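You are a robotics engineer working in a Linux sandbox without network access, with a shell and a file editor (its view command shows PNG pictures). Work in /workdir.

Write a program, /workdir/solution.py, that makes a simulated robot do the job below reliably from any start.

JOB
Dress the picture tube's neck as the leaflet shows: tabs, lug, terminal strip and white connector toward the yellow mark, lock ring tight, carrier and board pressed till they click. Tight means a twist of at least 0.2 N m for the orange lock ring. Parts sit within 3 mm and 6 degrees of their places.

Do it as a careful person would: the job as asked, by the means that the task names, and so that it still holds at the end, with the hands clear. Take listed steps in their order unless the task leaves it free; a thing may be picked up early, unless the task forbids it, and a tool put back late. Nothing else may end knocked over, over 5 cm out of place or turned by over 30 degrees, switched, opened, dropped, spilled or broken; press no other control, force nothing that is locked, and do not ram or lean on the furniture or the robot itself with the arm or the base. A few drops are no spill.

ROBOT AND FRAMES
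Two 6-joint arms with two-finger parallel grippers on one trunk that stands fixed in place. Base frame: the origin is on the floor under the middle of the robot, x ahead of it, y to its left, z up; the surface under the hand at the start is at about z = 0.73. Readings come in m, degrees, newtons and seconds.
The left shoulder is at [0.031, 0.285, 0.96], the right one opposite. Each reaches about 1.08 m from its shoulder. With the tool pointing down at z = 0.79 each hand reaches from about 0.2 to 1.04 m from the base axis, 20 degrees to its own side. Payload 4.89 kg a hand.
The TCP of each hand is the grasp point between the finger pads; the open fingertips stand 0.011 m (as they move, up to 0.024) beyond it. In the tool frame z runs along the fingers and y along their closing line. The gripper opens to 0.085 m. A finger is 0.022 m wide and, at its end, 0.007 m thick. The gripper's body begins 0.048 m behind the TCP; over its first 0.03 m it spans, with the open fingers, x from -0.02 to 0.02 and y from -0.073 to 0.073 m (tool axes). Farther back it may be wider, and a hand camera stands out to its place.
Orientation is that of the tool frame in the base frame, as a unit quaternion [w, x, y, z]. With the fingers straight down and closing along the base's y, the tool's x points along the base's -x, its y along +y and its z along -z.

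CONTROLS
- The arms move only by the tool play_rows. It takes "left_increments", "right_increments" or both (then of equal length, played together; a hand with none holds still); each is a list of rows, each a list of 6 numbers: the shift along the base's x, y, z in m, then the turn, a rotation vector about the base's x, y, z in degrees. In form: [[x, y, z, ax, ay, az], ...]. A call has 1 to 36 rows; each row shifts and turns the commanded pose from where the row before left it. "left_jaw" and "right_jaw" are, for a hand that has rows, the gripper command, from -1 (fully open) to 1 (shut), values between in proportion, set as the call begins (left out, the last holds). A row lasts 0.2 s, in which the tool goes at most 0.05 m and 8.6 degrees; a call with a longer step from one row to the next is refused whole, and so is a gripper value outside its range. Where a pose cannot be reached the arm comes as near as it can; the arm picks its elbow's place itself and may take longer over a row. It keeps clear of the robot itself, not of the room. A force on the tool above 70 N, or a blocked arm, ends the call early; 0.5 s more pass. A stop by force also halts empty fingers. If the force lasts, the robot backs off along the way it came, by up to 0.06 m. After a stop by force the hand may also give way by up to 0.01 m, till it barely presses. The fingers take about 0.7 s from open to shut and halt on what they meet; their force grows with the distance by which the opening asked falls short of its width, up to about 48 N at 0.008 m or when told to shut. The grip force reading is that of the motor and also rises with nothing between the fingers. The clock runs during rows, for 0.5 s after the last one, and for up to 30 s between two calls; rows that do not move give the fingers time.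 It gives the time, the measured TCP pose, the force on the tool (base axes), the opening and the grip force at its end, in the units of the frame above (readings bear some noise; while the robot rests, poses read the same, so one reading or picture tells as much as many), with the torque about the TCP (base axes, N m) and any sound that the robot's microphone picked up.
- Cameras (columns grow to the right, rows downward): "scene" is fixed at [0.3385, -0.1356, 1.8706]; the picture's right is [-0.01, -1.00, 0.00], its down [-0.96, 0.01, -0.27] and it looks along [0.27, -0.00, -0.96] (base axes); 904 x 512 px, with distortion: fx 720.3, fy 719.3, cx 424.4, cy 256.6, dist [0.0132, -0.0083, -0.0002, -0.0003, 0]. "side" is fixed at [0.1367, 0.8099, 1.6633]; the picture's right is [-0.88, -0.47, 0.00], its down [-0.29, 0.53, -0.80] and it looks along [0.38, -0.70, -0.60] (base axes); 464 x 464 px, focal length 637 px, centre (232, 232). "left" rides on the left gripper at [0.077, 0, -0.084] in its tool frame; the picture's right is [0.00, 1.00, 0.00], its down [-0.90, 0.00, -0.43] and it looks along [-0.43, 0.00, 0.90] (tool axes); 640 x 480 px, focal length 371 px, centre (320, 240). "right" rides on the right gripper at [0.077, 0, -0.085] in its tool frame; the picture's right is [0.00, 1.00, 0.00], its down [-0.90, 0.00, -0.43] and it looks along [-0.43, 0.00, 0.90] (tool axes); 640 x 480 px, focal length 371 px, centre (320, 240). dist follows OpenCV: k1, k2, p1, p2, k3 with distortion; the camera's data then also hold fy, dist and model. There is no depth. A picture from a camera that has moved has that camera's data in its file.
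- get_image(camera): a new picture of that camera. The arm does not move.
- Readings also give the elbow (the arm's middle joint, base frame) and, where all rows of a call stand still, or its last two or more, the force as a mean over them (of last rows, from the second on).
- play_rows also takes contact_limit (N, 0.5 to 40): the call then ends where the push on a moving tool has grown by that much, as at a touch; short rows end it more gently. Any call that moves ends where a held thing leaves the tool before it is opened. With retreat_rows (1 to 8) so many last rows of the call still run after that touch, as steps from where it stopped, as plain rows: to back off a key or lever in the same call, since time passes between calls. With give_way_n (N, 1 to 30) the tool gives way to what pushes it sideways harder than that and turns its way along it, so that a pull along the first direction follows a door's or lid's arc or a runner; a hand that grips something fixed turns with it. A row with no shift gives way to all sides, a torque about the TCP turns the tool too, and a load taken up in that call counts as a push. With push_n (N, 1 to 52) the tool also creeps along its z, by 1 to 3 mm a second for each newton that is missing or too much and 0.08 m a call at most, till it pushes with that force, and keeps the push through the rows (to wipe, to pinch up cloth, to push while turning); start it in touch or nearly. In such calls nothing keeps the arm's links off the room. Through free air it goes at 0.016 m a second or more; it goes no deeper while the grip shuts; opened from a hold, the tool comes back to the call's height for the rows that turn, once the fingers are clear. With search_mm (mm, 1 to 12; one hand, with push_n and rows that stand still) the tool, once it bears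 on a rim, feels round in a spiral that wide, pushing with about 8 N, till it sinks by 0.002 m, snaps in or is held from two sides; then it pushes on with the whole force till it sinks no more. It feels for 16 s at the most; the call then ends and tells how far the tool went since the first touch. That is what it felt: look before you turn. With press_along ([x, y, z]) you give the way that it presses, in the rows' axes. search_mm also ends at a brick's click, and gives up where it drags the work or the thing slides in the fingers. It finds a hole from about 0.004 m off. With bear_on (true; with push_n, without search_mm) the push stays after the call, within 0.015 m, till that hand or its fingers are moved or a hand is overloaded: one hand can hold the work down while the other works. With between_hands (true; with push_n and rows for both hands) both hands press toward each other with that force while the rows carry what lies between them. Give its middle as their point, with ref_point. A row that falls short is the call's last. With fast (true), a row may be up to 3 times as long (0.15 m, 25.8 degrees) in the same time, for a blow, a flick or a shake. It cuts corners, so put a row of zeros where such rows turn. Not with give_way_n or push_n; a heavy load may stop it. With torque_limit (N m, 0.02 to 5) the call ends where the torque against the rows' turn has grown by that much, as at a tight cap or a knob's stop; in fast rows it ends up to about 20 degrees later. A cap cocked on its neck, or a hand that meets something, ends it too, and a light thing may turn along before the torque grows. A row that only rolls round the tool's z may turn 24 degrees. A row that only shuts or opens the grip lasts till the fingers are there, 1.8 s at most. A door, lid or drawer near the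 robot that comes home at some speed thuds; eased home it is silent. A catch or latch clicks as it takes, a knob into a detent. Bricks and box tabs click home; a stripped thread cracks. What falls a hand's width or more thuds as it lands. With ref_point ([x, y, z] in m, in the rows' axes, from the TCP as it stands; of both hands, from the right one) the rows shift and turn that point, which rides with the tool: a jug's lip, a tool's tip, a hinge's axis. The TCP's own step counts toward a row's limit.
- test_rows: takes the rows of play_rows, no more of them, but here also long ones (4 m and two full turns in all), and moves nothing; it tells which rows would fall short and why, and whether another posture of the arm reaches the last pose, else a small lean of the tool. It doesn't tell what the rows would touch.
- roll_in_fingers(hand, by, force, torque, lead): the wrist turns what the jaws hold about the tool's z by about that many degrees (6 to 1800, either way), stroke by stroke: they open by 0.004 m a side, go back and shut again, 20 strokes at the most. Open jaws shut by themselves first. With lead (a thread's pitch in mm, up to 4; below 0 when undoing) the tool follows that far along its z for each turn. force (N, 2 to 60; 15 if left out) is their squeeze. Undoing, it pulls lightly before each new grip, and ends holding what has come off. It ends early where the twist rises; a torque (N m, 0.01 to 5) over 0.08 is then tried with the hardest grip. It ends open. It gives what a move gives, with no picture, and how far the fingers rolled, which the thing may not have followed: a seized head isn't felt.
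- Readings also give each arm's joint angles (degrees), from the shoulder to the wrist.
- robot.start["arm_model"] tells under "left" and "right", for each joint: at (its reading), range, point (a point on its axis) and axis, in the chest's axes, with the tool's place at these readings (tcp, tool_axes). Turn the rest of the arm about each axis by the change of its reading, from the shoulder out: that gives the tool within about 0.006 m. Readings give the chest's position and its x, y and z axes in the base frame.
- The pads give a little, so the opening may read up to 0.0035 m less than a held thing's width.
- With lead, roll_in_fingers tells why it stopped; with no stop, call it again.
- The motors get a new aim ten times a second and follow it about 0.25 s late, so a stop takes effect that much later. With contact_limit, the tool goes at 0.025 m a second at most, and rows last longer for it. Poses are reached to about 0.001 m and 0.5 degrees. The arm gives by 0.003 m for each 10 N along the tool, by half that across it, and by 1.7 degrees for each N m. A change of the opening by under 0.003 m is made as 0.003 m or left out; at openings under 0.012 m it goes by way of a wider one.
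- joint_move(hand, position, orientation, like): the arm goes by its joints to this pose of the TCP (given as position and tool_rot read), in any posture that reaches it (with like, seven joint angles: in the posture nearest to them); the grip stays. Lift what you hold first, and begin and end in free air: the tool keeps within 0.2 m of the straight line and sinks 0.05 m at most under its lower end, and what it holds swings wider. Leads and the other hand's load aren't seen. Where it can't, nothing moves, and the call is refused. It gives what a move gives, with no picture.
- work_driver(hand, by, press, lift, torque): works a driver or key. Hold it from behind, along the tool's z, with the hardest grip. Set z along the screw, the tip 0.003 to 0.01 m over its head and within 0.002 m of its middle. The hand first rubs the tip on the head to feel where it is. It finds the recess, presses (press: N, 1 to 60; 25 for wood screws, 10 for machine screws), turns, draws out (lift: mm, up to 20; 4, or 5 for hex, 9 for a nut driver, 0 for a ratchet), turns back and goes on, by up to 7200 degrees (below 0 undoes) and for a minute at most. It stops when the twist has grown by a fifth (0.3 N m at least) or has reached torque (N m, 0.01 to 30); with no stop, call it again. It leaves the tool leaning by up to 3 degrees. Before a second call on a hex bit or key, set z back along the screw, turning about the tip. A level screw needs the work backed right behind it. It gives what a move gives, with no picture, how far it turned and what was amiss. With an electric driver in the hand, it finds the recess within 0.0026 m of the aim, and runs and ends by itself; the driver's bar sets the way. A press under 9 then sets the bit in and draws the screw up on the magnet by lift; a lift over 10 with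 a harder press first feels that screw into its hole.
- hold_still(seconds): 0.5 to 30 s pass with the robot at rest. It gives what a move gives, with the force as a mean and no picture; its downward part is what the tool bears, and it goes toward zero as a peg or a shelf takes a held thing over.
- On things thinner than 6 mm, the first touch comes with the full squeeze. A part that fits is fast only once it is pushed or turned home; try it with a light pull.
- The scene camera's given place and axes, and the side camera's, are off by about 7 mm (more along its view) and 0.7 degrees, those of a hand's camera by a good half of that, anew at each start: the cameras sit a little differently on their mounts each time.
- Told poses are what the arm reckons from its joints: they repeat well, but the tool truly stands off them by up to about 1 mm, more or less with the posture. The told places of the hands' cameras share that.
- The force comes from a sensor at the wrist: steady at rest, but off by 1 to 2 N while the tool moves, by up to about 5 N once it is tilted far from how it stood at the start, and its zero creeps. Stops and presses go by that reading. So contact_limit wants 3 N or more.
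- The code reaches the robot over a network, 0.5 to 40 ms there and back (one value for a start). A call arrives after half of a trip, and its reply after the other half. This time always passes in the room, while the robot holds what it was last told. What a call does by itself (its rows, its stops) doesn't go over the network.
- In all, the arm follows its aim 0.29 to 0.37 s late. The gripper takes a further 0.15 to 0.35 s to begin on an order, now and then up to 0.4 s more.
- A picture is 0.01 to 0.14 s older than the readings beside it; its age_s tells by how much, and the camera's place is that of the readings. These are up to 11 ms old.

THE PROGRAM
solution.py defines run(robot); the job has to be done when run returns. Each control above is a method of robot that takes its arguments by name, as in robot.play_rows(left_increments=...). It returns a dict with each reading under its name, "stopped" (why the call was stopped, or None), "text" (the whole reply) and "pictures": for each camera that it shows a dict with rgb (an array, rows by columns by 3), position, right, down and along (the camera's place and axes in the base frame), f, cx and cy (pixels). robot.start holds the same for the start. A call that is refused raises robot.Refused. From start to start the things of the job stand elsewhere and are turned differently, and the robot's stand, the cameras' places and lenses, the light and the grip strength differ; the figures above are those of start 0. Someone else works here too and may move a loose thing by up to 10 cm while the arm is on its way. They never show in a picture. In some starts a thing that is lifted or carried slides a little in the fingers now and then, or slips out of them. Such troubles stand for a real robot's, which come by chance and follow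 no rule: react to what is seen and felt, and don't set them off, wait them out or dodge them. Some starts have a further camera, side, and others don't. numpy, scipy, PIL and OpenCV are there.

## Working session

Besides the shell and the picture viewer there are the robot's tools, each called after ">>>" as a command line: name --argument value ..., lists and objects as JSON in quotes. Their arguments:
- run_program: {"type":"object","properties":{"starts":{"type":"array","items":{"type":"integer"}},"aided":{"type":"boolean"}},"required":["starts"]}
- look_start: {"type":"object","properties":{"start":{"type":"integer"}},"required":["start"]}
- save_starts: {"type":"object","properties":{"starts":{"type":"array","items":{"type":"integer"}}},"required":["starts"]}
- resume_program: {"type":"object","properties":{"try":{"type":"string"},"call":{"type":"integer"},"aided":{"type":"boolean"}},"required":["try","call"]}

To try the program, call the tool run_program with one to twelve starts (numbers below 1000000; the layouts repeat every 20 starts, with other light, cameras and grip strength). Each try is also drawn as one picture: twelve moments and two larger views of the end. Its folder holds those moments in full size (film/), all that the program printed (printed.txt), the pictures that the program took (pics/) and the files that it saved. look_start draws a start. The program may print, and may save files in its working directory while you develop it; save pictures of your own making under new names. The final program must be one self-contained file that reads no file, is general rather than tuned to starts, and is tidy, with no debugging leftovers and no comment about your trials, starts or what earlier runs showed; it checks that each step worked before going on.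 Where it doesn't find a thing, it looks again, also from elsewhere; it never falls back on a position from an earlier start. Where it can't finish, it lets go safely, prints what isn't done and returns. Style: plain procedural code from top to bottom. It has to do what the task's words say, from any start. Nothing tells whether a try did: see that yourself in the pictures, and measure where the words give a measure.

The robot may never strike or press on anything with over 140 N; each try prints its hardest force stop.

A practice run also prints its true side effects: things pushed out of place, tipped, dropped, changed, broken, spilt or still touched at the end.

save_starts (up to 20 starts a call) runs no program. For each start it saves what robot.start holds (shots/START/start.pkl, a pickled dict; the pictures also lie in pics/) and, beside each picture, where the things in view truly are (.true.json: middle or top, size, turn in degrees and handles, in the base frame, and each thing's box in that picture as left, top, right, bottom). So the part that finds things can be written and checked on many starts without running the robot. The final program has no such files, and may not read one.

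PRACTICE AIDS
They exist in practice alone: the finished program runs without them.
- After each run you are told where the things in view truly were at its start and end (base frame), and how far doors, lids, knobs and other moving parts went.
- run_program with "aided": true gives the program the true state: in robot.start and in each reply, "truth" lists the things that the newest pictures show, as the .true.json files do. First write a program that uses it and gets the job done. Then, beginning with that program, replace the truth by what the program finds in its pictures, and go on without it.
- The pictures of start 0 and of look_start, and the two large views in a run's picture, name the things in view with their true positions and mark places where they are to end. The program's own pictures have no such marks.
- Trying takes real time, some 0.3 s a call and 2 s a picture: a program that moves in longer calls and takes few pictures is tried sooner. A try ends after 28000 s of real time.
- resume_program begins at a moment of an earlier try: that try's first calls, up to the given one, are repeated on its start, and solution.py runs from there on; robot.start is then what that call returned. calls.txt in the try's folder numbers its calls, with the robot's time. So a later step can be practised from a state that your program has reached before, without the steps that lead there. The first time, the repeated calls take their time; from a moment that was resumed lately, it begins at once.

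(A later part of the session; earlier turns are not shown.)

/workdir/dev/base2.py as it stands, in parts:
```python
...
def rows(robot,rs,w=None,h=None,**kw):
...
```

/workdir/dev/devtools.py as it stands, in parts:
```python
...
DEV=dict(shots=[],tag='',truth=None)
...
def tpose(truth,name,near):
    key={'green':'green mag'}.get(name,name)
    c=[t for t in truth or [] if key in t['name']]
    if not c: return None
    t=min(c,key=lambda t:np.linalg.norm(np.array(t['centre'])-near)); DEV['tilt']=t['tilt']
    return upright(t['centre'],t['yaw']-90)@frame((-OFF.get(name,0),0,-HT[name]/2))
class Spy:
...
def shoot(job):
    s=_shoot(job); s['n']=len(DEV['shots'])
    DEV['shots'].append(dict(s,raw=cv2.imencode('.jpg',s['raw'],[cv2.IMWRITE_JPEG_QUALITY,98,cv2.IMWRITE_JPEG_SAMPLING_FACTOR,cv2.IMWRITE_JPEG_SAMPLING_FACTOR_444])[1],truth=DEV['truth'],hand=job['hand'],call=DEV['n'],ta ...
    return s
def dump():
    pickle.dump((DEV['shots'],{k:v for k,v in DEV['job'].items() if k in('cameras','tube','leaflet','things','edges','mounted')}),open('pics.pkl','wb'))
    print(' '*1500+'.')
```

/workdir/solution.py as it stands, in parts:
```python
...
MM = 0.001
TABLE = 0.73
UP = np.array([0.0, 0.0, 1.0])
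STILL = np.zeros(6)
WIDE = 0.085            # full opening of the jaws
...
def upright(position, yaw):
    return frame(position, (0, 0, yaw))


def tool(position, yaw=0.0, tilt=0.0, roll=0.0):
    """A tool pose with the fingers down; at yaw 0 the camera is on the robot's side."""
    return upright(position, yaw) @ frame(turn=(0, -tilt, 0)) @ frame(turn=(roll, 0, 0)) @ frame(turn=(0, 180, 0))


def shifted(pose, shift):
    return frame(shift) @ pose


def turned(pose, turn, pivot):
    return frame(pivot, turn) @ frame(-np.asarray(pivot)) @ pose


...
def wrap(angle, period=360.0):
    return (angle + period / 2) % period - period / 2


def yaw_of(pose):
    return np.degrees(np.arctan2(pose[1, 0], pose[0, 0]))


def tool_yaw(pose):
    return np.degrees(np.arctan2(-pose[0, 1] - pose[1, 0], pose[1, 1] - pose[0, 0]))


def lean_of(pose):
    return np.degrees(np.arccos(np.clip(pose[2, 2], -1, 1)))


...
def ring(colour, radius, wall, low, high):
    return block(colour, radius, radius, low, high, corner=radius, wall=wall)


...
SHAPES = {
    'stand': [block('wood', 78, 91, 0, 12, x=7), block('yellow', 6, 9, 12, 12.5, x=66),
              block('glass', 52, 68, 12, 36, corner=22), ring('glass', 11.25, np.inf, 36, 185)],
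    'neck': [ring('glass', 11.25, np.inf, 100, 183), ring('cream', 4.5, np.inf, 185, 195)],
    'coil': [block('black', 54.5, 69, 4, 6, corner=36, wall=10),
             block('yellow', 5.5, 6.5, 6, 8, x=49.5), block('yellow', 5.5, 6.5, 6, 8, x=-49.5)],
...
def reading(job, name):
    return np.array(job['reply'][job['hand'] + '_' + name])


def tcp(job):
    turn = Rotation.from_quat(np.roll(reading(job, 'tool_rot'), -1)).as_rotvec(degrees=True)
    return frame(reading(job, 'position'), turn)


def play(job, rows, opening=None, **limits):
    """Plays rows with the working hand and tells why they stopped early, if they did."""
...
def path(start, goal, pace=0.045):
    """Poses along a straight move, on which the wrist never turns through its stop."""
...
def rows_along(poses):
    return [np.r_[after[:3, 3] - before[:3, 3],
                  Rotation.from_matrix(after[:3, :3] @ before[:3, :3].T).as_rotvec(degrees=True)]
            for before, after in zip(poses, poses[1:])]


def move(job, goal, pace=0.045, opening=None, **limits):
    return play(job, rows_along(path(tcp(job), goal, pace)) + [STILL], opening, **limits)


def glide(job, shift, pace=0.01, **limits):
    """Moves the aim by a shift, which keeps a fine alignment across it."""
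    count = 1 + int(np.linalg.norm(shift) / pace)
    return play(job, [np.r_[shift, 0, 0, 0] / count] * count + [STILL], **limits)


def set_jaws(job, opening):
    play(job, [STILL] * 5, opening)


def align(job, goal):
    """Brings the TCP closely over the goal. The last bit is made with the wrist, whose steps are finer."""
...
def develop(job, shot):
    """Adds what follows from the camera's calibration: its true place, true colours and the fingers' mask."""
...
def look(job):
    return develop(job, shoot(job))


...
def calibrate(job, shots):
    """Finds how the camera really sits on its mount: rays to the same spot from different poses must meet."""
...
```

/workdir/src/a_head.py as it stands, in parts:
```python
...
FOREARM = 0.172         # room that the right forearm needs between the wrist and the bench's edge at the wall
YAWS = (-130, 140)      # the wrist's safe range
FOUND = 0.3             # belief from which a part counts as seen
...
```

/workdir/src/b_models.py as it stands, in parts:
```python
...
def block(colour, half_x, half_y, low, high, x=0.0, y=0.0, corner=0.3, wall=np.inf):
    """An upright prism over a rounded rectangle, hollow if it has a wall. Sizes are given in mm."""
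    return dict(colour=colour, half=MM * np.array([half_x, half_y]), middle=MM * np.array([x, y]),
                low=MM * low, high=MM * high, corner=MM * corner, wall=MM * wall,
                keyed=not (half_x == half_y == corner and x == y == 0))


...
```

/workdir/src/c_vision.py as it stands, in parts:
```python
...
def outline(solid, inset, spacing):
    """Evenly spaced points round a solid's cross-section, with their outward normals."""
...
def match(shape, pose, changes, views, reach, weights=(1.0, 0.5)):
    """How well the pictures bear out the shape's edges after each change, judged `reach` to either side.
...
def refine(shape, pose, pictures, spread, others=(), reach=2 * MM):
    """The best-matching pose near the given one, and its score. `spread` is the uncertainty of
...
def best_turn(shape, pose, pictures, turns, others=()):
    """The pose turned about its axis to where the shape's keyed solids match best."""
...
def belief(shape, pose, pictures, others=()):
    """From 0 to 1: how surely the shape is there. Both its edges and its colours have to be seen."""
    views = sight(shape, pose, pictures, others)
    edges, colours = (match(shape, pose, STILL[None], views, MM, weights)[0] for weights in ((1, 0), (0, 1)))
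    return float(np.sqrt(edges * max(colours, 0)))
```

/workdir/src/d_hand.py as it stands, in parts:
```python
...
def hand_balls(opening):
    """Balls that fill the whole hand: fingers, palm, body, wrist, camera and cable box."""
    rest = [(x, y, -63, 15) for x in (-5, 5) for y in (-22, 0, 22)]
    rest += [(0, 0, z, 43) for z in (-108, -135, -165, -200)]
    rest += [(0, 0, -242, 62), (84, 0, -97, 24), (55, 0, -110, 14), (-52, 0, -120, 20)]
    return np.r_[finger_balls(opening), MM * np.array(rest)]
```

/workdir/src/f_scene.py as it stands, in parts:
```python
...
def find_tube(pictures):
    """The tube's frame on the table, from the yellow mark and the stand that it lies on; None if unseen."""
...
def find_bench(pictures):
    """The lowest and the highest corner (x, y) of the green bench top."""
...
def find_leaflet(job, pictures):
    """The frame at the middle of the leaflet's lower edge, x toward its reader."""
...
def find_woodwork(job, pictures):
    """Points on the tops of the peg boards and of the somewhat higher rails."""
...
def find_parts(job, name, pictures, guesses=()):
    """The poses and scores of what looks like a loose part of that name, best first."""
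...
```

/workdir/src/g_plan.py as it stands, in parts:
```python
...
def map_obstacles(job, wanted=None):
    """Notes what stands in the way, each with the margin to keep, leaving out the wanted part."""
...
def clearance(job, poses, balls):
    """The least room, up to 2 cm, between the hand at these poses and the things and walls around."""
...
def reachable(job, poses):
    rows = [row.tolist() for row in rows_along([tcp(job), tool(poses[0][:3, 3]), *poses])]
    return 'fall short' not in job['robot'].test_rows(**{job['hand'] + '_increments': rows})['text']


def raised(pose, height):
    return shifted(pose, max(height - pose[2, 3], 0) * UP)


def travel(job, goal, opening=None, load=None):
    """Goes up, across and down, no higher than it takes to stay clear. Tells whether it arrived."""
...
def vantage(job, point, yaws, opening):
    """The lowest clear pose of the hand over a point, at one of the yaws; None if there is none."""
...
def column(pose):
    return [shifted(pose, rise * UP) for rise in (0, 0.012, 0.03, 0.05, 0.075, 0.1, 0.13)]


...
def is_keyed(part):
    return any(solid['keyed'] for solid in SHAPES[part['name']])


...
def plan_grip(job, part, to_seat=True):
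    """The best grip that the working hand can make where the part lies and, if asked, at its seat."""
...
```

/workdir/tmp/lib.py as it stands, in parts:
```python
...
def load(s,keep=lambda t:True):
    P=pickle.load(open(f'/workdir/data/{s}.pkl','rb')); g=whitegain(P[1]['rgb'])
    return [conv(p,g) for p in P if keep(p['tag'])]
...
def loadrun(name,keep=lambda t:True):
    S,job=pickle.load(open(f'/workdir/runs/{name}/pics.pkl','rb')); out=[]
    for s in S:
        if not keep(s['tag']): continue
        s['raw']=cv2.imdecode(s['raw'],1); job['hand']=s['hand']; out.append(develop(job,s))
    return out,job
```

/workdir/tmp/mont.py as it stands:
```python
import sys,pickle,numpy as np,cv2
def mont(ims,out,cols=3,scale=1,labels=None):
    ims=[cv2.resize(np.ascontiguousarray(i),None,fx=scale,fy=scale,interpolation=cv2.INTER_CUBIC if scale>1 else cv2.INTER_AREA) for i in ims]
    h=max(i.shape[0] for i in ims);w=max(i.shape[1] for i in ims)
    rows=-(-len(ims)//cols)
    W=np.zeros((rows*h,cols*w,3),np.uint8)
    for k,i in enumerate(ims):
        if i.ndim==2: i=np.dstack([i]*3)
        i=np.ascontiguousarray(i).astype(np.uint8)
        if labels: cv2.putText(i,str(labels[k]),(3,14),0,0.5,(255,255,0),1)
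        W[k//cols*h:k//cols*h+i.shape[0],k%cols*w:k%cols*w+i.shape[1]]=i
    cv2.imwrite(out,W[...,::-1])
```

```bash
cd /workdir && python - <<'E'
s=open('/workdir/src/c_vision.py').read()
s=s.replace("""    return float(np.sqrt(edges * max(colours, 0)))
""","""    return float(np.sqrt(edges * max(colours, 0) / np.mean([rows[:, 8].mean() for _, rows in views])))
""")
open('/workdir/src/c_vision.py','w').write(s)
E
cat > src/h_steps.py <<'E'

# ---------------------------------------------------------------- looking round

def use_hand(job, hand):
    """Makes a hand the working one, after moving the other out of its way."""
    if job['hand'] != hand:
        front, right = job['bench'][0]
        rest = (front - 0.1, job['bench'][1, 1] + 0.25) if job['hand'] == 'left' else (front, right + FOREARM + 0.03)
        move(job, raised(tcp(job), 0.98))
        move(job, tool((*rest, 1.12)), opening=WIDE)
        job['hand'] = hand


def tour(job, centre, stations):
    """A shot from each station, given by its offset from a centre, its height and the hand's angles."""
    shots = []
    for x, y, height, *angles in stations:
        move(job, tool((centre[0] + x, centre[1] + y, height), *angles), opening=WIDE)
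        shots.append(shoot(job))
    return shots


def overview(job):
    """Six shots that together show the whole bench."""
    right, middle, left = FOREARM + 0.028, np.ptp(job['bench'][:, 1]) / 2 + 0.05, np.ptp(job['bench'][:, 1]) - 0.13
    move(job, raised(tcp(job), 1.04))
    return tour(job, job['bench'][0], [(0.1, right, 1.04, 0, -5), (0.22, right, 1.06), (0.22, middle, 1.06),
                                       (0.18, left, 1.04), (0.09, left, 1.04, 0, -5), (0.08, middle, 1.04, 0, -5)])


def survey(job):
    """Finds the bench, the tube, the leaflet and the parts. Returns what is amiss, if anything."""
    pictures = []
    for job['hand'] in ('right', 'left'):
        pictures.append(look(job))
    job['bench'] = find_bench(pictures)
    use_hand(job, 'right')
    shots = overview(job)
    tube = find_tube([develop(job, shot) for shot in shots] + pictures)
    if tube is None:
        return 'the tube with its yellow mark was not found'
    shots += tour(job, tube[:2, 3], [(0, 0, 0.98, 0, 25), (0, 0, 0.98, 0, -15, 20), (0, 0, 0.98, 0, 0, -20),
                                     (0, 0, 0.96, 120), (0, 0, 0.96, 0), (0, 0, 0.96, -120)])
    if not calibrate(job, shots):
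        return 'the camera could not be calibrated'
    pictures = [develop(job, shot) for shot in shots]
    tube = refine(SHAPES['stand'], find_tube(pictures[:6]), pictures[5:], [MM, MM, MM, 0, 0, 1])[0]
    job['tube'] = refine(SHAPES['neck'], tube, pictures[9:], [0.5 * MM, 0.5 * MM, 0.5 * MM, 0, 0, 0], reach=MM)[0]
    job['bench'] = find_bench(pictures[:6])
    job['leaflet'] = find_leaflet(job, pictures[:6])
    job['woodwork'] = find_woodwork(job, pictures[:6])
    print('tube', job['tube'][:3, 3].round(4), ((job['tube'] - tube)[:3, 3] / MM).round(1), round(yaw_of(job['tube']), 1), 'leaflet', job['leaflet'][:2, 3].round(3), job['bench'].round(3).ravel())  #D
    seen = [(score, name, pose) for name in GRIPS for pose, score in find_parts(job, name, pictures[:6])]
    for score, name, pose in sorted(seen, key=lambda each: -each[0]):
        missing = [part for part in job['parts'] if part['name'] == name and part['pose'] is None]
        if missing and score > FOUND and vacant(job, pose):
            missing[0]['pose'] = pose
            job['loose'].append(missing[0])
    job['pegs'] = [part['pose'][:2, 3] for part in job['loose'] if part['pose'][2, 3] > TABLE + 0.017]
    return None


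def vacant(job, pose, wanted=None):
    """Whether a place is taken neither by another loose part nor by the neck."""
    places = [part['pose'] for part in job['loose'] if part is not wanted and part['name'] != 'coil'] + [job['tube']]
    return all(np.linalg.norm(pose[:2, 3] - place[:2, 3]) > 0.025 for place in places)


def spot(job, part, pictures):
    """Updates a part's pose from pictures and tells whether they show it."""
    guesses = [] if part['pose'] is None else [part['pose']]
    for pose, score in find_parts(job, part['name'], pictures, guesses):
        print('  spot', part['name'], pose[:3, 3].round(3), round(score, 2))  #D
        if score > FOUND and vacant(job, pose, part):
            part['pose'] = pose
            if not any(part is other for other in job['loose']):
                job['loose'].append(part)
            return True
    return False


def search(job, part):
    """Looks over the whole bench for a part that is not where it was."""
    use_hand(job, 'right')
    return spot(job, part, [develop(job, shot) for shot in overview(job)])


def inspect(job, part, yaw):
    """Measures a part's pose from two sides at close range. Tells whether it still lies there."""
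    shape = SHAPES[part['name']]
    point = part['pose'][:3, 3] + (0.15 if part['name'] == 'coil' else 0.05 + max(solid['high'] for solid in shape)) * UP
    pictures = []
    for turns in ((-110, 110, -80, 80, -55, 55), (0, -20, 20)):
        pose = vantage(job, point, sorted(yaw + np.array(turns), key=abs) if turns[0] else yaw + np.array(turns), WIDE)
        if pose is not None and travel(job, pose, WIDE):
            pictures.append(look(job))
    if not pictures:
        return False
    tilt = 1.5 * (part['name'] == 'coil')
    pose = refine(shape, part['pose'], pictures, [1.5 * MM, 1.5 * MM, MM * (len(pictures) > 1), tilt, tilt, 2])[0]
    if part['name'] not in ('coil', 'board'):
        pose = best_turn(shape, pose, pictures, range(0, 360, 12))
    part['pose'] = refine(shape, pose, pictures, [0.2 * MM, 0.2 * MM, 0, 0, 0, 1], reach=0.5 * MM)[0]
    print('  inspect', part['name'], job['hand'], err(part, part['pose']), [round(belief(shape, part['pose'], [p]), 2) for p in pictures], [(p['tool'][2, 3].round(3).item(), round(tool_yaw(p['tool']))) for p in pictures])  #D
    return belief(shape, part['pose'], pictures) > FOUND and belief(shape, part['pose'], pictures[-1:]) > FOUND / 2


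# ---------------------------------------------------------------- picking up

def holding(job, part):
    return abs(reading(job, 'gripper_width') - GRIPS[part['name']][0]) < 0.004


def take(job, part, to_seat=True):
    """Measures a part, grips it and lifts it a little. Returns the plan that was used, or None."""
    plan = plan_grip(job, part, to_seat)
    if plan is None or not inspect(job, part, tool_yaw(part['pose'] @ plan['grip'])):
        return None
    plan = plan_grip(job, part, to_seat)
    if plan is None:
        return None
    goal = part['pose'] @ plan['grip']
    above = shifted(goal, 0.03 * UP)
    if clearance(job, path(tcp(job), above, 0.01), hand_balls(WIDE)) > 0.004:
        move(job, above, 0.02, plan['opening'])
    else:
        travel(job, above, plan['opening'])
    set_jaws(job, plan['opening'])
    align(job, goal)
    glide(job, (goal - tcp(job))[:3, 3] * UP, contact_limit=6)
    print('  take', part['name'], 'cost', round(plan['cost'] - 5 * goal[0, 3], 2), 'yaw', round(tool_yaw(goal)), 'lean', round(180 - lean_of(goal)), 'off', ((tcp(job) - goal)[:3, 3] / MM).round(1), job['reply']['stopped'])  #D
    if tcp(job)[2, 3] - goal[2, 3] < 2 * MM:
        hold = np.linalg.inv(tcp(job)) @ part['pose']
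        set_jaws(job, 0)
        part['hold'] = hold if part['name'] == 'coil' else shifted(hold, (0, -hold[1, 3], 0))
        print('  gripped', reading(job, 'gripper_width'), reading(job, 'force'))  #D
        if holding(job, part):
            glide(job, 0.025 * UP)
            if holding(job, part):
                return plan
    withdraw(job, plan['opening'])
    return None


def withdraw(job, opening, rise=0.05):
    set_jaws(job, opening)
    glide(job, rise * UP, 0.02)


def free_place(job, part, grip):
    """A pose on the bare bench near the tube, in reach of the working hand, to set a part down at."""
    places = PLAN[::5, ::5].reshape(-1, 2)
    places = places[np.all((places > job['bench'][0] + 0.035) & (places < job['bench'][1] - 0.035), 1)]
    room = np.min([tree.query(np.c_[places, np.full(len(places), TABLE + 0.01)])[0] for tree, _ in job['obstacles']], 0)
    ideal = job['tube'][:2, 3] + [-0.12, 0.1]
    for place in sorted(places[room > 0.038], key=lambda place: np.linalg.norm(place - ideal))[:40]:
        for turn in (0, -30, 30, -60, 60, -90, 90):
            pose = upright((*place, TABLE), yaw_of(job['tube']) + turn)
            goal = pose @ grip
            if (YAWS[0] < tool_yaw(goal) < YAWS[1] and clearance(job, column(goal), hand_balls(0.064)) > 0.003
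                    and reachable(job, [goal])):
                return pose
    return part['pose']


def set_down(job, part, pose):
    """Lowers the held part to a pose on the bench and lets go of it."""
    goal = pose @ np.linalg.inv(part['hold'])
    if travel(job, shifted(goal, 0.015 * UP), load=part) and holding(job, part):
        glide(job, -0.018 * UP, 0.003, contact_limit=4)
        part['pose'] = pose
    withdraw(job, GRIPS[part['name']][0] + 0.012)


def ferry(job, part):
    """Brings a part that can't be taken straight to its seat to a better place, with either hand."""
    if plan_grip(job, part, False) is None:
        use_hand(job, 'left')
        if 'left' not in job['cameras']:
            calibrate(job, tour(job, job['tube'][:2, 3], [(-0.06, 0.3, 1.04, 0, -5), (-0.03, 0.2, 1.0, 100), (0, 0.22, 1.0, 0, 25),
                                                          (-0.07, 0.12, 1.02, 0, -10, -20), (-0.04, 0.26, 1.0, 0, 0, 15),
                                                          (-0.03, 0.2, 1.0, -100), (0.04, 0.24, 1.0, 0)]))
    if take(job, part, False):
        set_down(job, part, free_place(job, part, np.linalg.inv(part['hold'])))
    use_hand(job, 'right')


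# ---------------------------------------------------------------- putting on

def neck_in(job, pose):
    """The neck as a solid in a part's frame: it hides the far side of a part that sits on it."""
    return [ring('glass', 11.5, np.inf, -50, (job['tube'][2, 3] + NECK - 0.012 - pose[2, 3]) / MM)]


def measure_turn(job, part, pose, picture, others=()):
    """A part's pose with its turn measured anew in one picture, and the belief that the part is there."""
    shape = SHAPES[part['name']]
    body = [solid for solid in shape if solid is shape[0] or not solid['keyed']]
    seen = refine(body, pose, [picture], [0, 0, MM, 0, 0, 1], others, MM)[0]
    seen = best_turn(shape, seen, [picture], range(-36, 37, 12), others)
    seen = refine(shape, seen, [picture], [0.3 * MM, 0.3 * MM, 0.3 * MM, 0, 0, 1], others, 0.5 * MM)[0]
    turn = wrap(yaw_of(seen) - yaw_of(pose)) * is_keyed(part)
    print('  turn', part['name'], round(turn, 1), 'seen', ((seen - pose)[:3, 3] / MM).round(1), 'belief', round(belief(shape, seen, [picture], others), 2), 'err', err(part, pose @ upright((0, 0, 0), turn)))  #D
    return pose @ upright((0, 0, 0), turn), belief(shape, seen, [picture], others)


def correct_turn(job, part, seat):
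    """Turns the held part about its own axis till it points the way of its seat."""
    for _ in range(3):
        pose = tcp(job) @ part['hold']
        pose, score = measure_turn(job, part, pose, look(job), neck_in(job, pose))
        if score < FOUND / 2:
            return
        part['hold'] = np.linalg.inv(tcp(job)) @ pose
        turn = wrap(yaw_of(seat) - yaw_of(pose))
        if abs(turn) < 1.2:
            return
        play(job, rows_along([turned(tcp(job), share * turn * UP, pose[:3, 3]) for share in np.linspace(0, 1, 7)]) + [STILL])


def underside(job, part):
    return (tcp(job) @ part['hold'])[2, 3]


def thread_on(job, part, seat, bottom):
    """Lowers the held part over the neck till its underside is at a height. Where it catches on a rim, it
    backs off and tries a little to the side."""
    aim = seat @ np.linalg.inv(part['hold'])
    offsets = [radius * MM * np.array([np.cos(angle), np.sin(angle), 0]) for radius in (0.9, 1.8)
               for angle in np.radians([0, 180, 90, 270, 45, 225, 135, 315])]
    for offset in [np.zeros(3)] * 2 + offsets:
        align(job, shifted(aim, offset))
        glide(job, (bottom - underside(job, part)) * UP, 0.003, contact_limit=3.5)
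        if not holding(job, part):
            return False
        if underside(job, part) - bottom < 2 * MM:
            return True
        print('  SNAG', part['name'], round(underside(job, part) - seat[2, 3], 4), (offset / MM).round(1), ((tcp(job) - aim)[:2, 3] / MM).round(1), reading(job, 'force'), reading(job, 'ft_torque'), DEV['n'])  #D
        glide(job, 3 * MM * UP)
    return False


def press(job, most):
    """Pushes down step by step till a click is heard or the force is reached, then eases off."""
    clicks, rest, pushed = job['clicks'], reading(job, 'force')[2], 0
    while job['clicks'] == clicks and pushed < 0.04 and reading(job, 'force')[2] - min(rest, 0) < most:
        if glide(job, -1.5 * MM * UP):
            return job['clicks'] > clicks
        pushed += 1.5 * MM
    print('  press', job['clicks'] - clicks, reading(job, 'force'), round(pushed, 4), tcp(job)[2, 3])  #D
    while reading(job, 'force')[2] > 4 and pushed > -0.003:
        ease = MM + 0.3 * MM * reading(job, 'force')[2]
        glide(job, ease * UP)
        pushed -= ease
    return job['clicks'] > clicks


def put_on(job, part, seat):
    """Carries the held part to the neck and lowers it to its seat. Tells whether it got there."""
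    top = job['tube'][2, 3] + NECK
    if not travel(job, raised(seat, top + 0.02) @ np.linalg.inv(part['hold']), load=part) or not holding(job, part):
        return False
    if is_keyed(part) and part['name'] != 'board':
        correct_turn(job, part, seat)
    glide(job, -0.014 * UP)
    palm = top - 0.046 - (tcp(job)[2, 3] - underside(job, part))
    if not thread_on(job, part, seat, max(seat[2, 3] + (0.007 if part['name'] == 'lock' else 0.004), palm)):
        return False
    if is_keyed(part) and part['name'] != 'board':
        correct_turn(job, part, seat)
    glide(job, (max(seat[2, 3] - 0.002, palm) - underside(job, part)) * UP, 0.002, contact_limit=3.5)
    print('  down', part['name'], round((underside(job, part) - seat[2, 3]) / MM, 1), reading(job, 'force'))  #D
    return holding(job, part)


def let_go(job, part):
    withdraw(job, GRIPS[part['name']][0] + 0.009, job['tube'][2, 3] + NECK + 0.05 - tcp(job)[2, 3])


def lay_coil(job, part, seat):
    """Brings the held coil over the neck, measures how it hangs, and lays it on the funnel."""
    for _ in range(2):
        above = raised(seat, job['tube'][2, 3] + NECK + 0.03) @ np.linalg.inv(part['hold'])
        if not travel(job, above, load=part) or not holding(job, part):
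            return False
        picture = look(job)
        pose = refine(SHAPES['coil'], tcp(job) @ part['hold'], [picture], [2 * MM, 2 * MM, 2 * MM, 3, 3, 3], reach=4 * MM)[0]
        print('  hang', ((pose - tcp(job) @ part['hold'])[:3, 3] / MM).round(1), round(lean_of(pose), 1), round(belief(SHAPES['coil'], pose, [picture]), 2), err(part, pose), reading(job, 'force'))  #D
        part['hold'] = np.linalg.inv(tcp(job)) @ pose
    align(job, seat @ np.linalg.inv(part['hold']))
    glide(job, (seat[2, 3] - 0.005 - underside(job, part)) * UP, 0.005, contact_limit=3.5)
    look(job); print('  coil down', round(underside(job, part), 4), err(part, tcp(job) @ part['hold']), reading(job, 'force'))  #D
    withdraw(job, 0.02, 0.17)
    look(job); print('  coil end', err(part, seat))  #D
    return True


def mount(job, part):
    for attempt in range(5):
        if (attempt or part['pose'] is None) and not search(job, part):
            continue
        map_obstacles(job, part)
        if plan_grip(job, part) is None:
            ferry(job, part)
        plan = take(job, part)
        if plan is None:
            continue
        if part['name'] == 'coil':
            if lay_coil(job, part, plan['seat']):
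                return None
        elif put_on(job, part, plan['seat']):
            if part['name'] in ('carrier', 'board'):
                press(job, 52)
            let_go(job, part)
            look(job); print('  end', part['name'], err(part, plan['seat']), DEV['n'], job['reply']['time_s'])  #D
            return None
        if holding(job, part):
            return 'stuck'
    return 'not mounted'


def run(robot):
    job = dict(robot=robot, reply=robot.start, hand='left', cameras={}, clicks=0, done=0, loose=[],
               parts=[dict(name=name, seat=seat, pose=None) for name, seat in STEPS])
    trouble = survey(job)
    for part in job['parts']:
        trouble = trouble or mount(job, part)
        job['loose'] = [other for other in job['loose'] if other is not part]
        job['done'] += 1
    print(trouble)
E
cat >> dev/devtools.py <<'E'
def err(part,pose):
    T=tpose(DEV['truth'],part['name'],pose[:3,3])
    if T is None: return '%s %.1f'%(pose[:3,3].round(4),yaw_of(pose))
    return 'E%s %.1f tilt %.0f/%s'%(((pose-T)[:3,3]*1000).round(1),wrap(yaw_of(pose)-yaw_of(T),180 if part['name']=='coil' else 360)*is_keyed(part),lean_of(pose),DEV['tilt'])
_run=run
def run(robot):
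    import time; t=time.time()
    try: _run(Spy(robot))
    except Exception: print(traceback.format_exc())
    finally: print('real',round(time.time()-t),'cpu',round(time.process_time())); dump()
E
cat > mk.sh <<'E'
#!/bin/bash
cd /workdir
if [ "$1" = final ]; then cat src/[a-y]_*.py | grep -v '#D$' > solution.py; else cat src/[a-y]_*.py dev/devtools.py $1 > solution.py; fi
python -c "import solution" && wc -l solution.py
E
chmod +x mk.sh; ./mk.sh
```

```text
1141 solution.py
```

>>> run_program --starts '[0,12]' --aided true

```text
start 0: the program ran to its end; ended at 323 s after 265 calls; force stops 0; side effects: none; picture: runs/016_start0/film.png
truly, at the start (base frame, m): black degaussing coil middle [0.83, -0.429, 0.741], turned -110.0 degrees; copper deflection yoke middle [0.76, 0.005, 0.752], turned -20.0 degrees; steel clamp band middle [0.596, 0.03, 0.756], turned -130.0 degrees; red magnet ring middle [0.677, -0.322, 0.754], turned -40.0 degrees; white spacer ring middle [0.599, 0.103, 0.754], turned -90.0 degrees; green magnet ring middle [0.675, 0.024, 0.754], turned -65.0 degrees; white spacer ring middle [0.681, -0.393, 0.754], turned -90.0 degrees; blue magnet ring middle [0.594, -0.313, 0.754], turned -125.0 degrees; black ring carrier middle [0.681, 0.103, 0.771], turned 90.0 degrees; orange lock ring middle [0.599, -0.393, 0.757], turned 90.0 degrees; green neck board middle [0.565, 0.158, 0.74], turned -90.0 degrees
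truly, at the end (base frame, m): black degaussing coil middle [0.745, 0.102, 0.746], turned -96.0 degrees; copper deflection yoke middle [0.76, 0.005, 0.752], turned -20.0 degrees; steel clamp band middle [0.596, 0.03, 0.756], turned -130.0 degrees; red magnet ring middle [0.677, -0.322, 0.754], turned -40.0 degrees; white spacer ring middle [0.599, 0.104, 0.754], turned -86.0 degrees; green magnet ring middle [0.675, 0.024, 0.754], turned -65.0 degrees; white spacer ring middle [0.681, -0.393, 0.754], turned -90.0 degrees; blue magnet ring middle [0.594, -0.313, 0.754], turned -125.0 degrees; black ring carrier middle [0.637, 0.125, 0.757], turned 94.0 degrees; orange lock ring middle [0.599, -0.393, 0.757], turned 90.0 degrees; green neck board middle [0.565, 0.158, 0.74], turned -90.0 degrees; folded teal t-shirt middle [0.533, 0.383, 0.759], turned -89.0 degrees; picture tube leaflet middle [0.897, -0.1, 0.863], turned -91.0 degrees; folded teal t-shirt middle [0.541, 0.386, 0.739], turned -91.0 degrees
.22 yaw -33 lean 6 off [ 0.3 -0.2  0.1] None
  gripped 0.0124 [ 0.3 -0.2  0.2]
  spot coil [0.748 0.101 0.735] 0.42
  inspect coil right E[-1.1  0.1 -0.4] 0.4 tilt 6/6 [0.56, 0.53] [(0.885, -51), (0.885, 4)]
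  take coil cost 0.03 yaw 4 lean 6 off [-0.  -0.1  0.2] None
  gripped 0.0108 [ 4.7 -0.1  0. ]
  spot coil [0.748 0.102 0.736] 0.48
  inspect coil right E[-0.6 -0.1 -0.6] 0.2 tilt 6/6 [0.62, 0.6] [(0.885, -55), (0.886, 0)]
  take coil cost 0.0 yaw 1 lean 6 off [-0.5 -1.1 -0. ] None
  gripped 0.0108 [3.8 0.4 0.1]
  spot coil [0.748 0.101 0.736] 0.49
  inspect coil right E[-1.6  0.2 -0.8] -0.3 tilt 6/6 [0.58, 0.6] [(0.886, 53), (0.886, -2)]
  take coil cost 0.01 yaw -2 lean 6 off [ 0.   0.  -0.2] None
  gripped 0.0108 [ 3.7 -0.2  0.1]
  spot coil [0.748 0.102 0.736] 0.48
  inspect coil right E[-1.3  0.3 -0.3] 0.4 tilt 6/6 [0.62, 0.61] [(0.885, -44), (0.886, 11)]
  take coil cost 0.02 yaw -2 lean 6 off [-0.1 -0.2 -0.1] None
  gripped 0.0108 [4.5 0.  0.2]
not mounted
real 288 cpu 93
                                                                                                                                                                                                                                                                                                                                                                                                                                                                                                                                                                                                                                                                                                                                                                                                                                                                                                                                                                                                                                                                                                                                                                                                                                                                                                                                                                                                                                                                                                                                                            .

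start 12: the program ran to its end; ended at 169 s after 120 calls; force stops 0; side effects: none; picture: runs/016_start12/film.png
truly, at the start (base frame, m): black degaussing coil middle [0.854, -0.414, 0.742], turned 136.0 degrees; copper deflection yoke middle [0.76, 0.005, 0.752], turned -20.0 degrees; steel clamp band middle [0.596, 0.029, 0.756], turned -130.0 degrees; red magnet ring middle [0.677, -0.322, 0.754], turned -40.0 degrees; white spacer ring middle [0.599, 0.103, 0.754], turned -90.0 degrees; green magnet ring middle [0.675, 0.024, 0.754], turned -65.0 degrees; white spacer ring middle [0.681, -0.393, 0.754], turned -90.0 degrees; blue magnet ring middle [0.594, -0.313, 0.754], turned -125.0 degrees; black ring carrier middle [0.681, 0.103, 0.771], turned 90.0 degrees; orange lock ring middle [0.599, -0.393, 0.757], turned 90.0 degrees; green neck board middle [0.878, 0.164, 0.74], turned 62.0 degrees; folded teal t-shirt middle [0.534, 0.383, 0.759], turned -89.0 degrees; folded teal t-shirt middle [0.541, 0.386, 0.739], turned -91.0 degrees
truly, at the end (base frame, m): black degaussing coil middle [0.759, 0.085, 0.773], turned -141.0 degrees; copper deflection yoke middle [0.76, 0.004, 0.752], turned -20.0 degrees; steel clamp band middle [0.596, 0.029, 0.756], turned -130.0 degrees; red magnet ring middle [0.677, -0.322, 0.754], turned -40.0 degrees; white spacer ring middle [0.599, 0.103, 0.754], turned -90.0 degrees; green magnet ring middle [0.675, 0.024, 0.754], turned -65.0 degrees; white spacer ring middle [0.681, -0.393, 0.754], turned -90.0 degrees; blue magnet ring middle [0.594, -0.313, 0.754], turned -125.0 degrees; black ring carrier middle [0.68, 0.104, 0.771], turned 92.0 degrees; orange lock ring middle [0.599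, -0.393, 0.757], turned 90.0 degrees; green neck board middle [0.878, 0.164, 0.74], turned 62.0 degrees; picture tube leaflet middle [0.897, -0.101, 0.863], turned -91.0 degrees; folded teal t-shirt middle [0.534, 0.383, 0.759], turned -89.0 degrees; folded teal t-shirt middle [0.541, 0.386, 0.739], turned -91.0 degrees
 spot coil [ 0.514 -0.208  0.74 ] 0.01
  spot coil [ 0.516 -0.161  0.728] 0.01
  spot coil [ 1.105 -0.61   0.736] 0.0
  spot coil [ 1.082 -0.556  0.736] 0.0
  spot coil [ 0.98  -0.77   0.736] 0.0
  spot coil [0.768 0.089 0.746] 0.23
  spot coil [ 0.688 -0.645  0.737] 0.13
  spot coil [0.736 0.089 0.747] 0.13
  spot coil [0.631 0.303 0.738] 0.1
  spot coil [0.628 0.191 0.751] 0.1
  spot coil [ 0.546 -0.64   0.736] 0.09
  spot coil [ 1.047 -0.512  0.726] 0.09
  spot coil [1.043 0.201 0.737] 0.09
  spot coil [ 0.763 -0.654  0.743] 0.08
  spot coil [1.005 0.194 0.738] 0.07
  spot coil [ 0.736 -0.658  0.74 ] 0.07
  spot coil [ 1.022 -0.341  0.736] 0.06
  spot coil [ 0.519 -0.367  0.735] 0.02
  spot coil [0.979 0.3   0.736] 0.01
  spot coil [ 0.51  -0.085  0.738] 0.01
  spot coil [ 0.515 -0.154  0.742] 0.01
  spot coil [ 0.523 -0.113  0.725] 0.01
  spot coil [ 0.791 -0.72   0.731] 0.0
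  spot coil [ 1.095 -0.541  0.736] 0.0
  spot coil [ 0.989 -0.763  0.736] 0.0
not mounted
real 158 cpu 54
                                                                                                                                                                                                                                                                                                                                                                                                                                                                                                                                                                                                                                                                                                                                                                                                                                                                                                                                                                                                                                                                                                                                                                                                                                                                                                                                                                                                                                                                                                                                                            .
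```

```bash
cd /workdir && grep -v "spot" runs/016_start0/printed.txt | cut -c1-200 | head -14; grep -v spot runs/016_start12/printed.txt | cut -c1-200 | head -12; sed -n 28,50p runs/016_start0/calls.txt | cut -c1-170
```

```text
tube [ 0.6799 -0.1446  0.7292] [0.2 0.2 0.5] -179.9 leaflet [ 0.798 -0.099] [ 0.516 -0.594  0.992  0.204]
  inspect coil right E[-0.2  0.9 -0.1] 0.4 tilt 6/7 [0.56, 0.54] [(0.886, 22), (0.886, -33)]
  take coil cost 0.22 yaw -33 lean 6 off [ 0.3 -0.2  0.1] None
  gripped 0.0124 [ 0.3 -0.2  0.2]
  inspect coil right E[-1.1  0.1 -0.4] 0.4 tilt 6/6 [0.56, 0.53] [(0.885, -51), (0.885, 4)]
  take coil cost 0.03 yaw 4 lean 6 off [-0.  -0.1  0.2] None
  gripped 0.0108 [ 4.7 -0.1  0. ]
  inspect coil right E[-0.6 -0.1 -0.6] 0.2 tilt 6/6 [0.62, 0.6] [(0.885, -55), (0.886, 0)]
  take coil cost 0.0 yaw 1 lean 6 off [-0.5 -1.1 -0. ] None
  gripped 0.0108 [3.8 0.4 0.1]
  inspect coil right E[-1.6  0.2 -0.8] -0.3 tilt 6/6 [0.58, 0.6] [(0.886, 53), (0.886, -2)]
  take coil cost 0.01 yaw -2 lean 6 off [ 0.   0.  -0.2] None
  gripped 0.0108 [ 3.7 -0.2  0.1]
  inspect coil right E[-1.3  0.3 -0.3] 0.4 tilt 6/6 [0.62, 0.61] [(0.885, -44), (0.886, 11)]
tube [ 0.6799 -0.1447  0.7295] [0.1 0.2 0.5] -179.9 leaflet [ 0.798 -0.099] [ 0.516 -0.594  0.992  0.204]
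  inspect coil right E[-0.1 -0.1 -0.1] 0.0 tilt 6/6 [0.61, 0.61] [(0.886, 11), (0.887, -44)]
  take coil cost 0.29 yaw -44 lean 6 off [-0.2  0.1  0. ] None
  gripped 0.01 [0.2 0.2 0.3]
not mounted
real 158 cpu 54
                                                                                                                                                                                                        
28 36.1 s play_rows
29 36.1 s get_image
30 66.1 s test_rows
31 66.2 s test_rows
32 66.2 s test_rows
33 66.3 s test_rows
34 66.3 s test_rows
35 66.3 s test_rows
36 66.4 s test_rows
37 70.8 s play_rows
38 70.8 s get_image
39 70.8 s test_rows
40 73.1 s play_rows
41 73.1 s get_image
42 73.4 s test_rows
43 73.4 s test_rows
44 73.4 s test_rows
45 73.4 s test_rows
46 75.4 s play_rows
47 77.1 s play_rows
48 78.1 s play_rows
49 79.1 s play_rows
50 80.1 s play_rows
```

View /workdir/runs/016_start0/film.png

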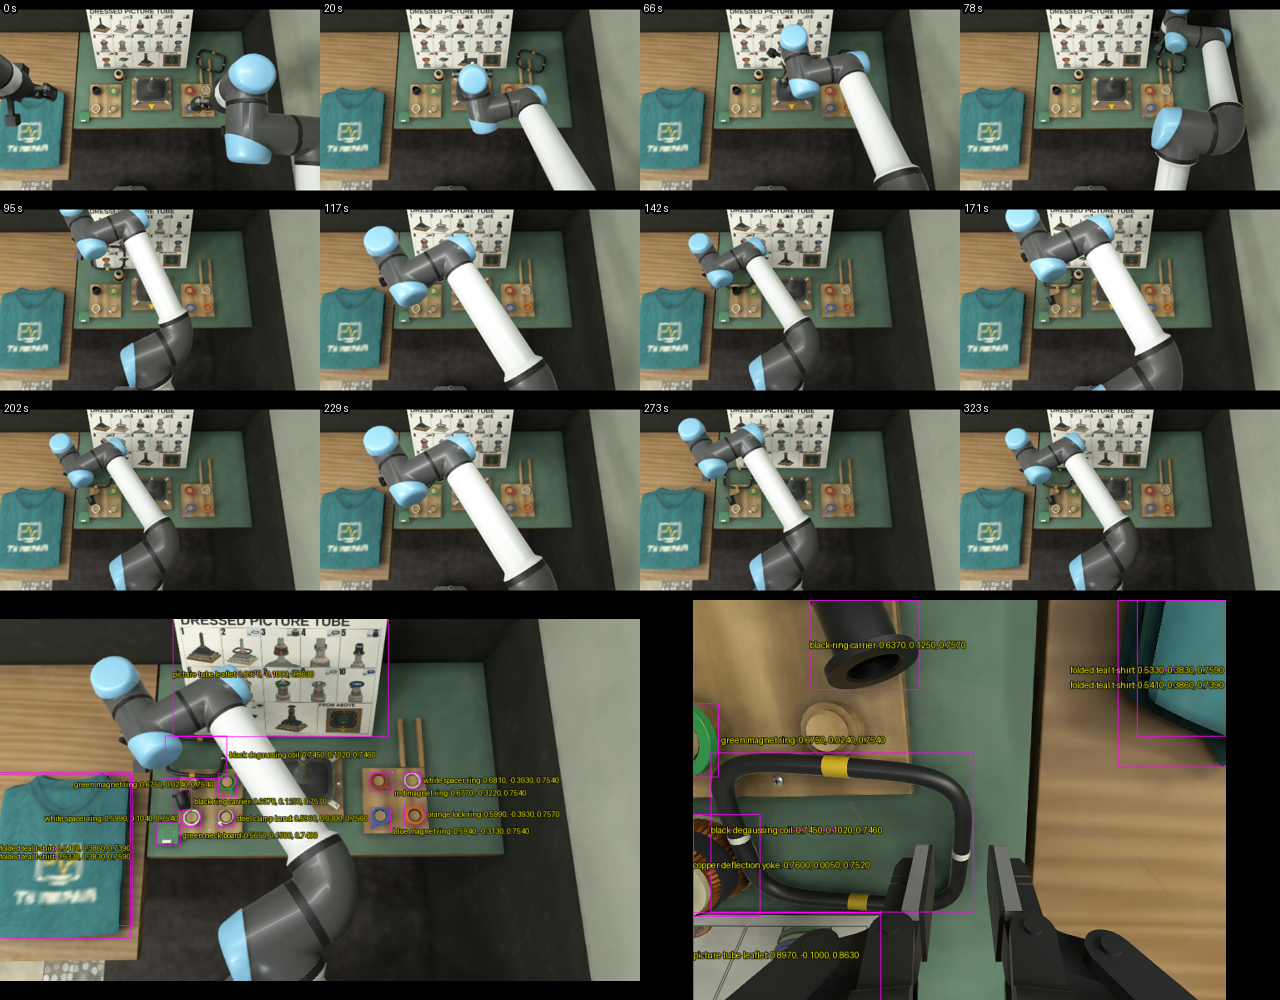

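```bash
cd /workdir && cat > /tmp/v.py <<'E'
exec(open('/workdir/tmp/lib.py').read())
P,job=loadrun('016_start0'); P=P[:14]; T=job['tube']
ps=[P[i] for i in (4,7,9,10,11,12,13)]
res=[]
for z in range(40,60,2):
  for hx in range(36,48):
    for hy in range(48,62):
        sh=[block('glass',hx,hy,z-.1,z,corner=24)]
        pts,nr=outline(sh[0],0,.004); e=np.c_[pts,np.full(len(pts),z/1000),nr,np.zeros((len(pts),4))]; e[:,6]=1
        res.append((match(sh,T,STILL[None],[(p,e) for p in ps],.001)[0],z,hx,hy))
print(sorted(res)[::-1][:6])
S=pickle.load(open('/workdir/runs/003_start0/pics.pkl','rb')); print([p['tag'] for p in S])
mont([P[8]['raw'][100:300,100:300],P[8]['raw'][300:480,330:530]],'tmp/a.png',2,4)
E
python /tmp/v.py
```

```text
[(np.float64(0.23595881406126057), 42, 42, 56), (np.float64(0.23484259708945096), 44, 42, 56), (np.float64(0.22286394773332524), 40, 42, 56), (np.float64(0.21860081781839646), 46, 42, 56), (np.float64(0.21856025288443917), 40, 42, 57), (np.float64(0.21663327496226684), 42, 42, 57)]
['leaf', 'leaf', 'leaf', 'leaf', 'leaf', 'top', 'top', 'top', 'top', 'top', 'top', 'side', 'side', 'part', 'part', 'part', 'part', 'part', 'part', 'part']
```

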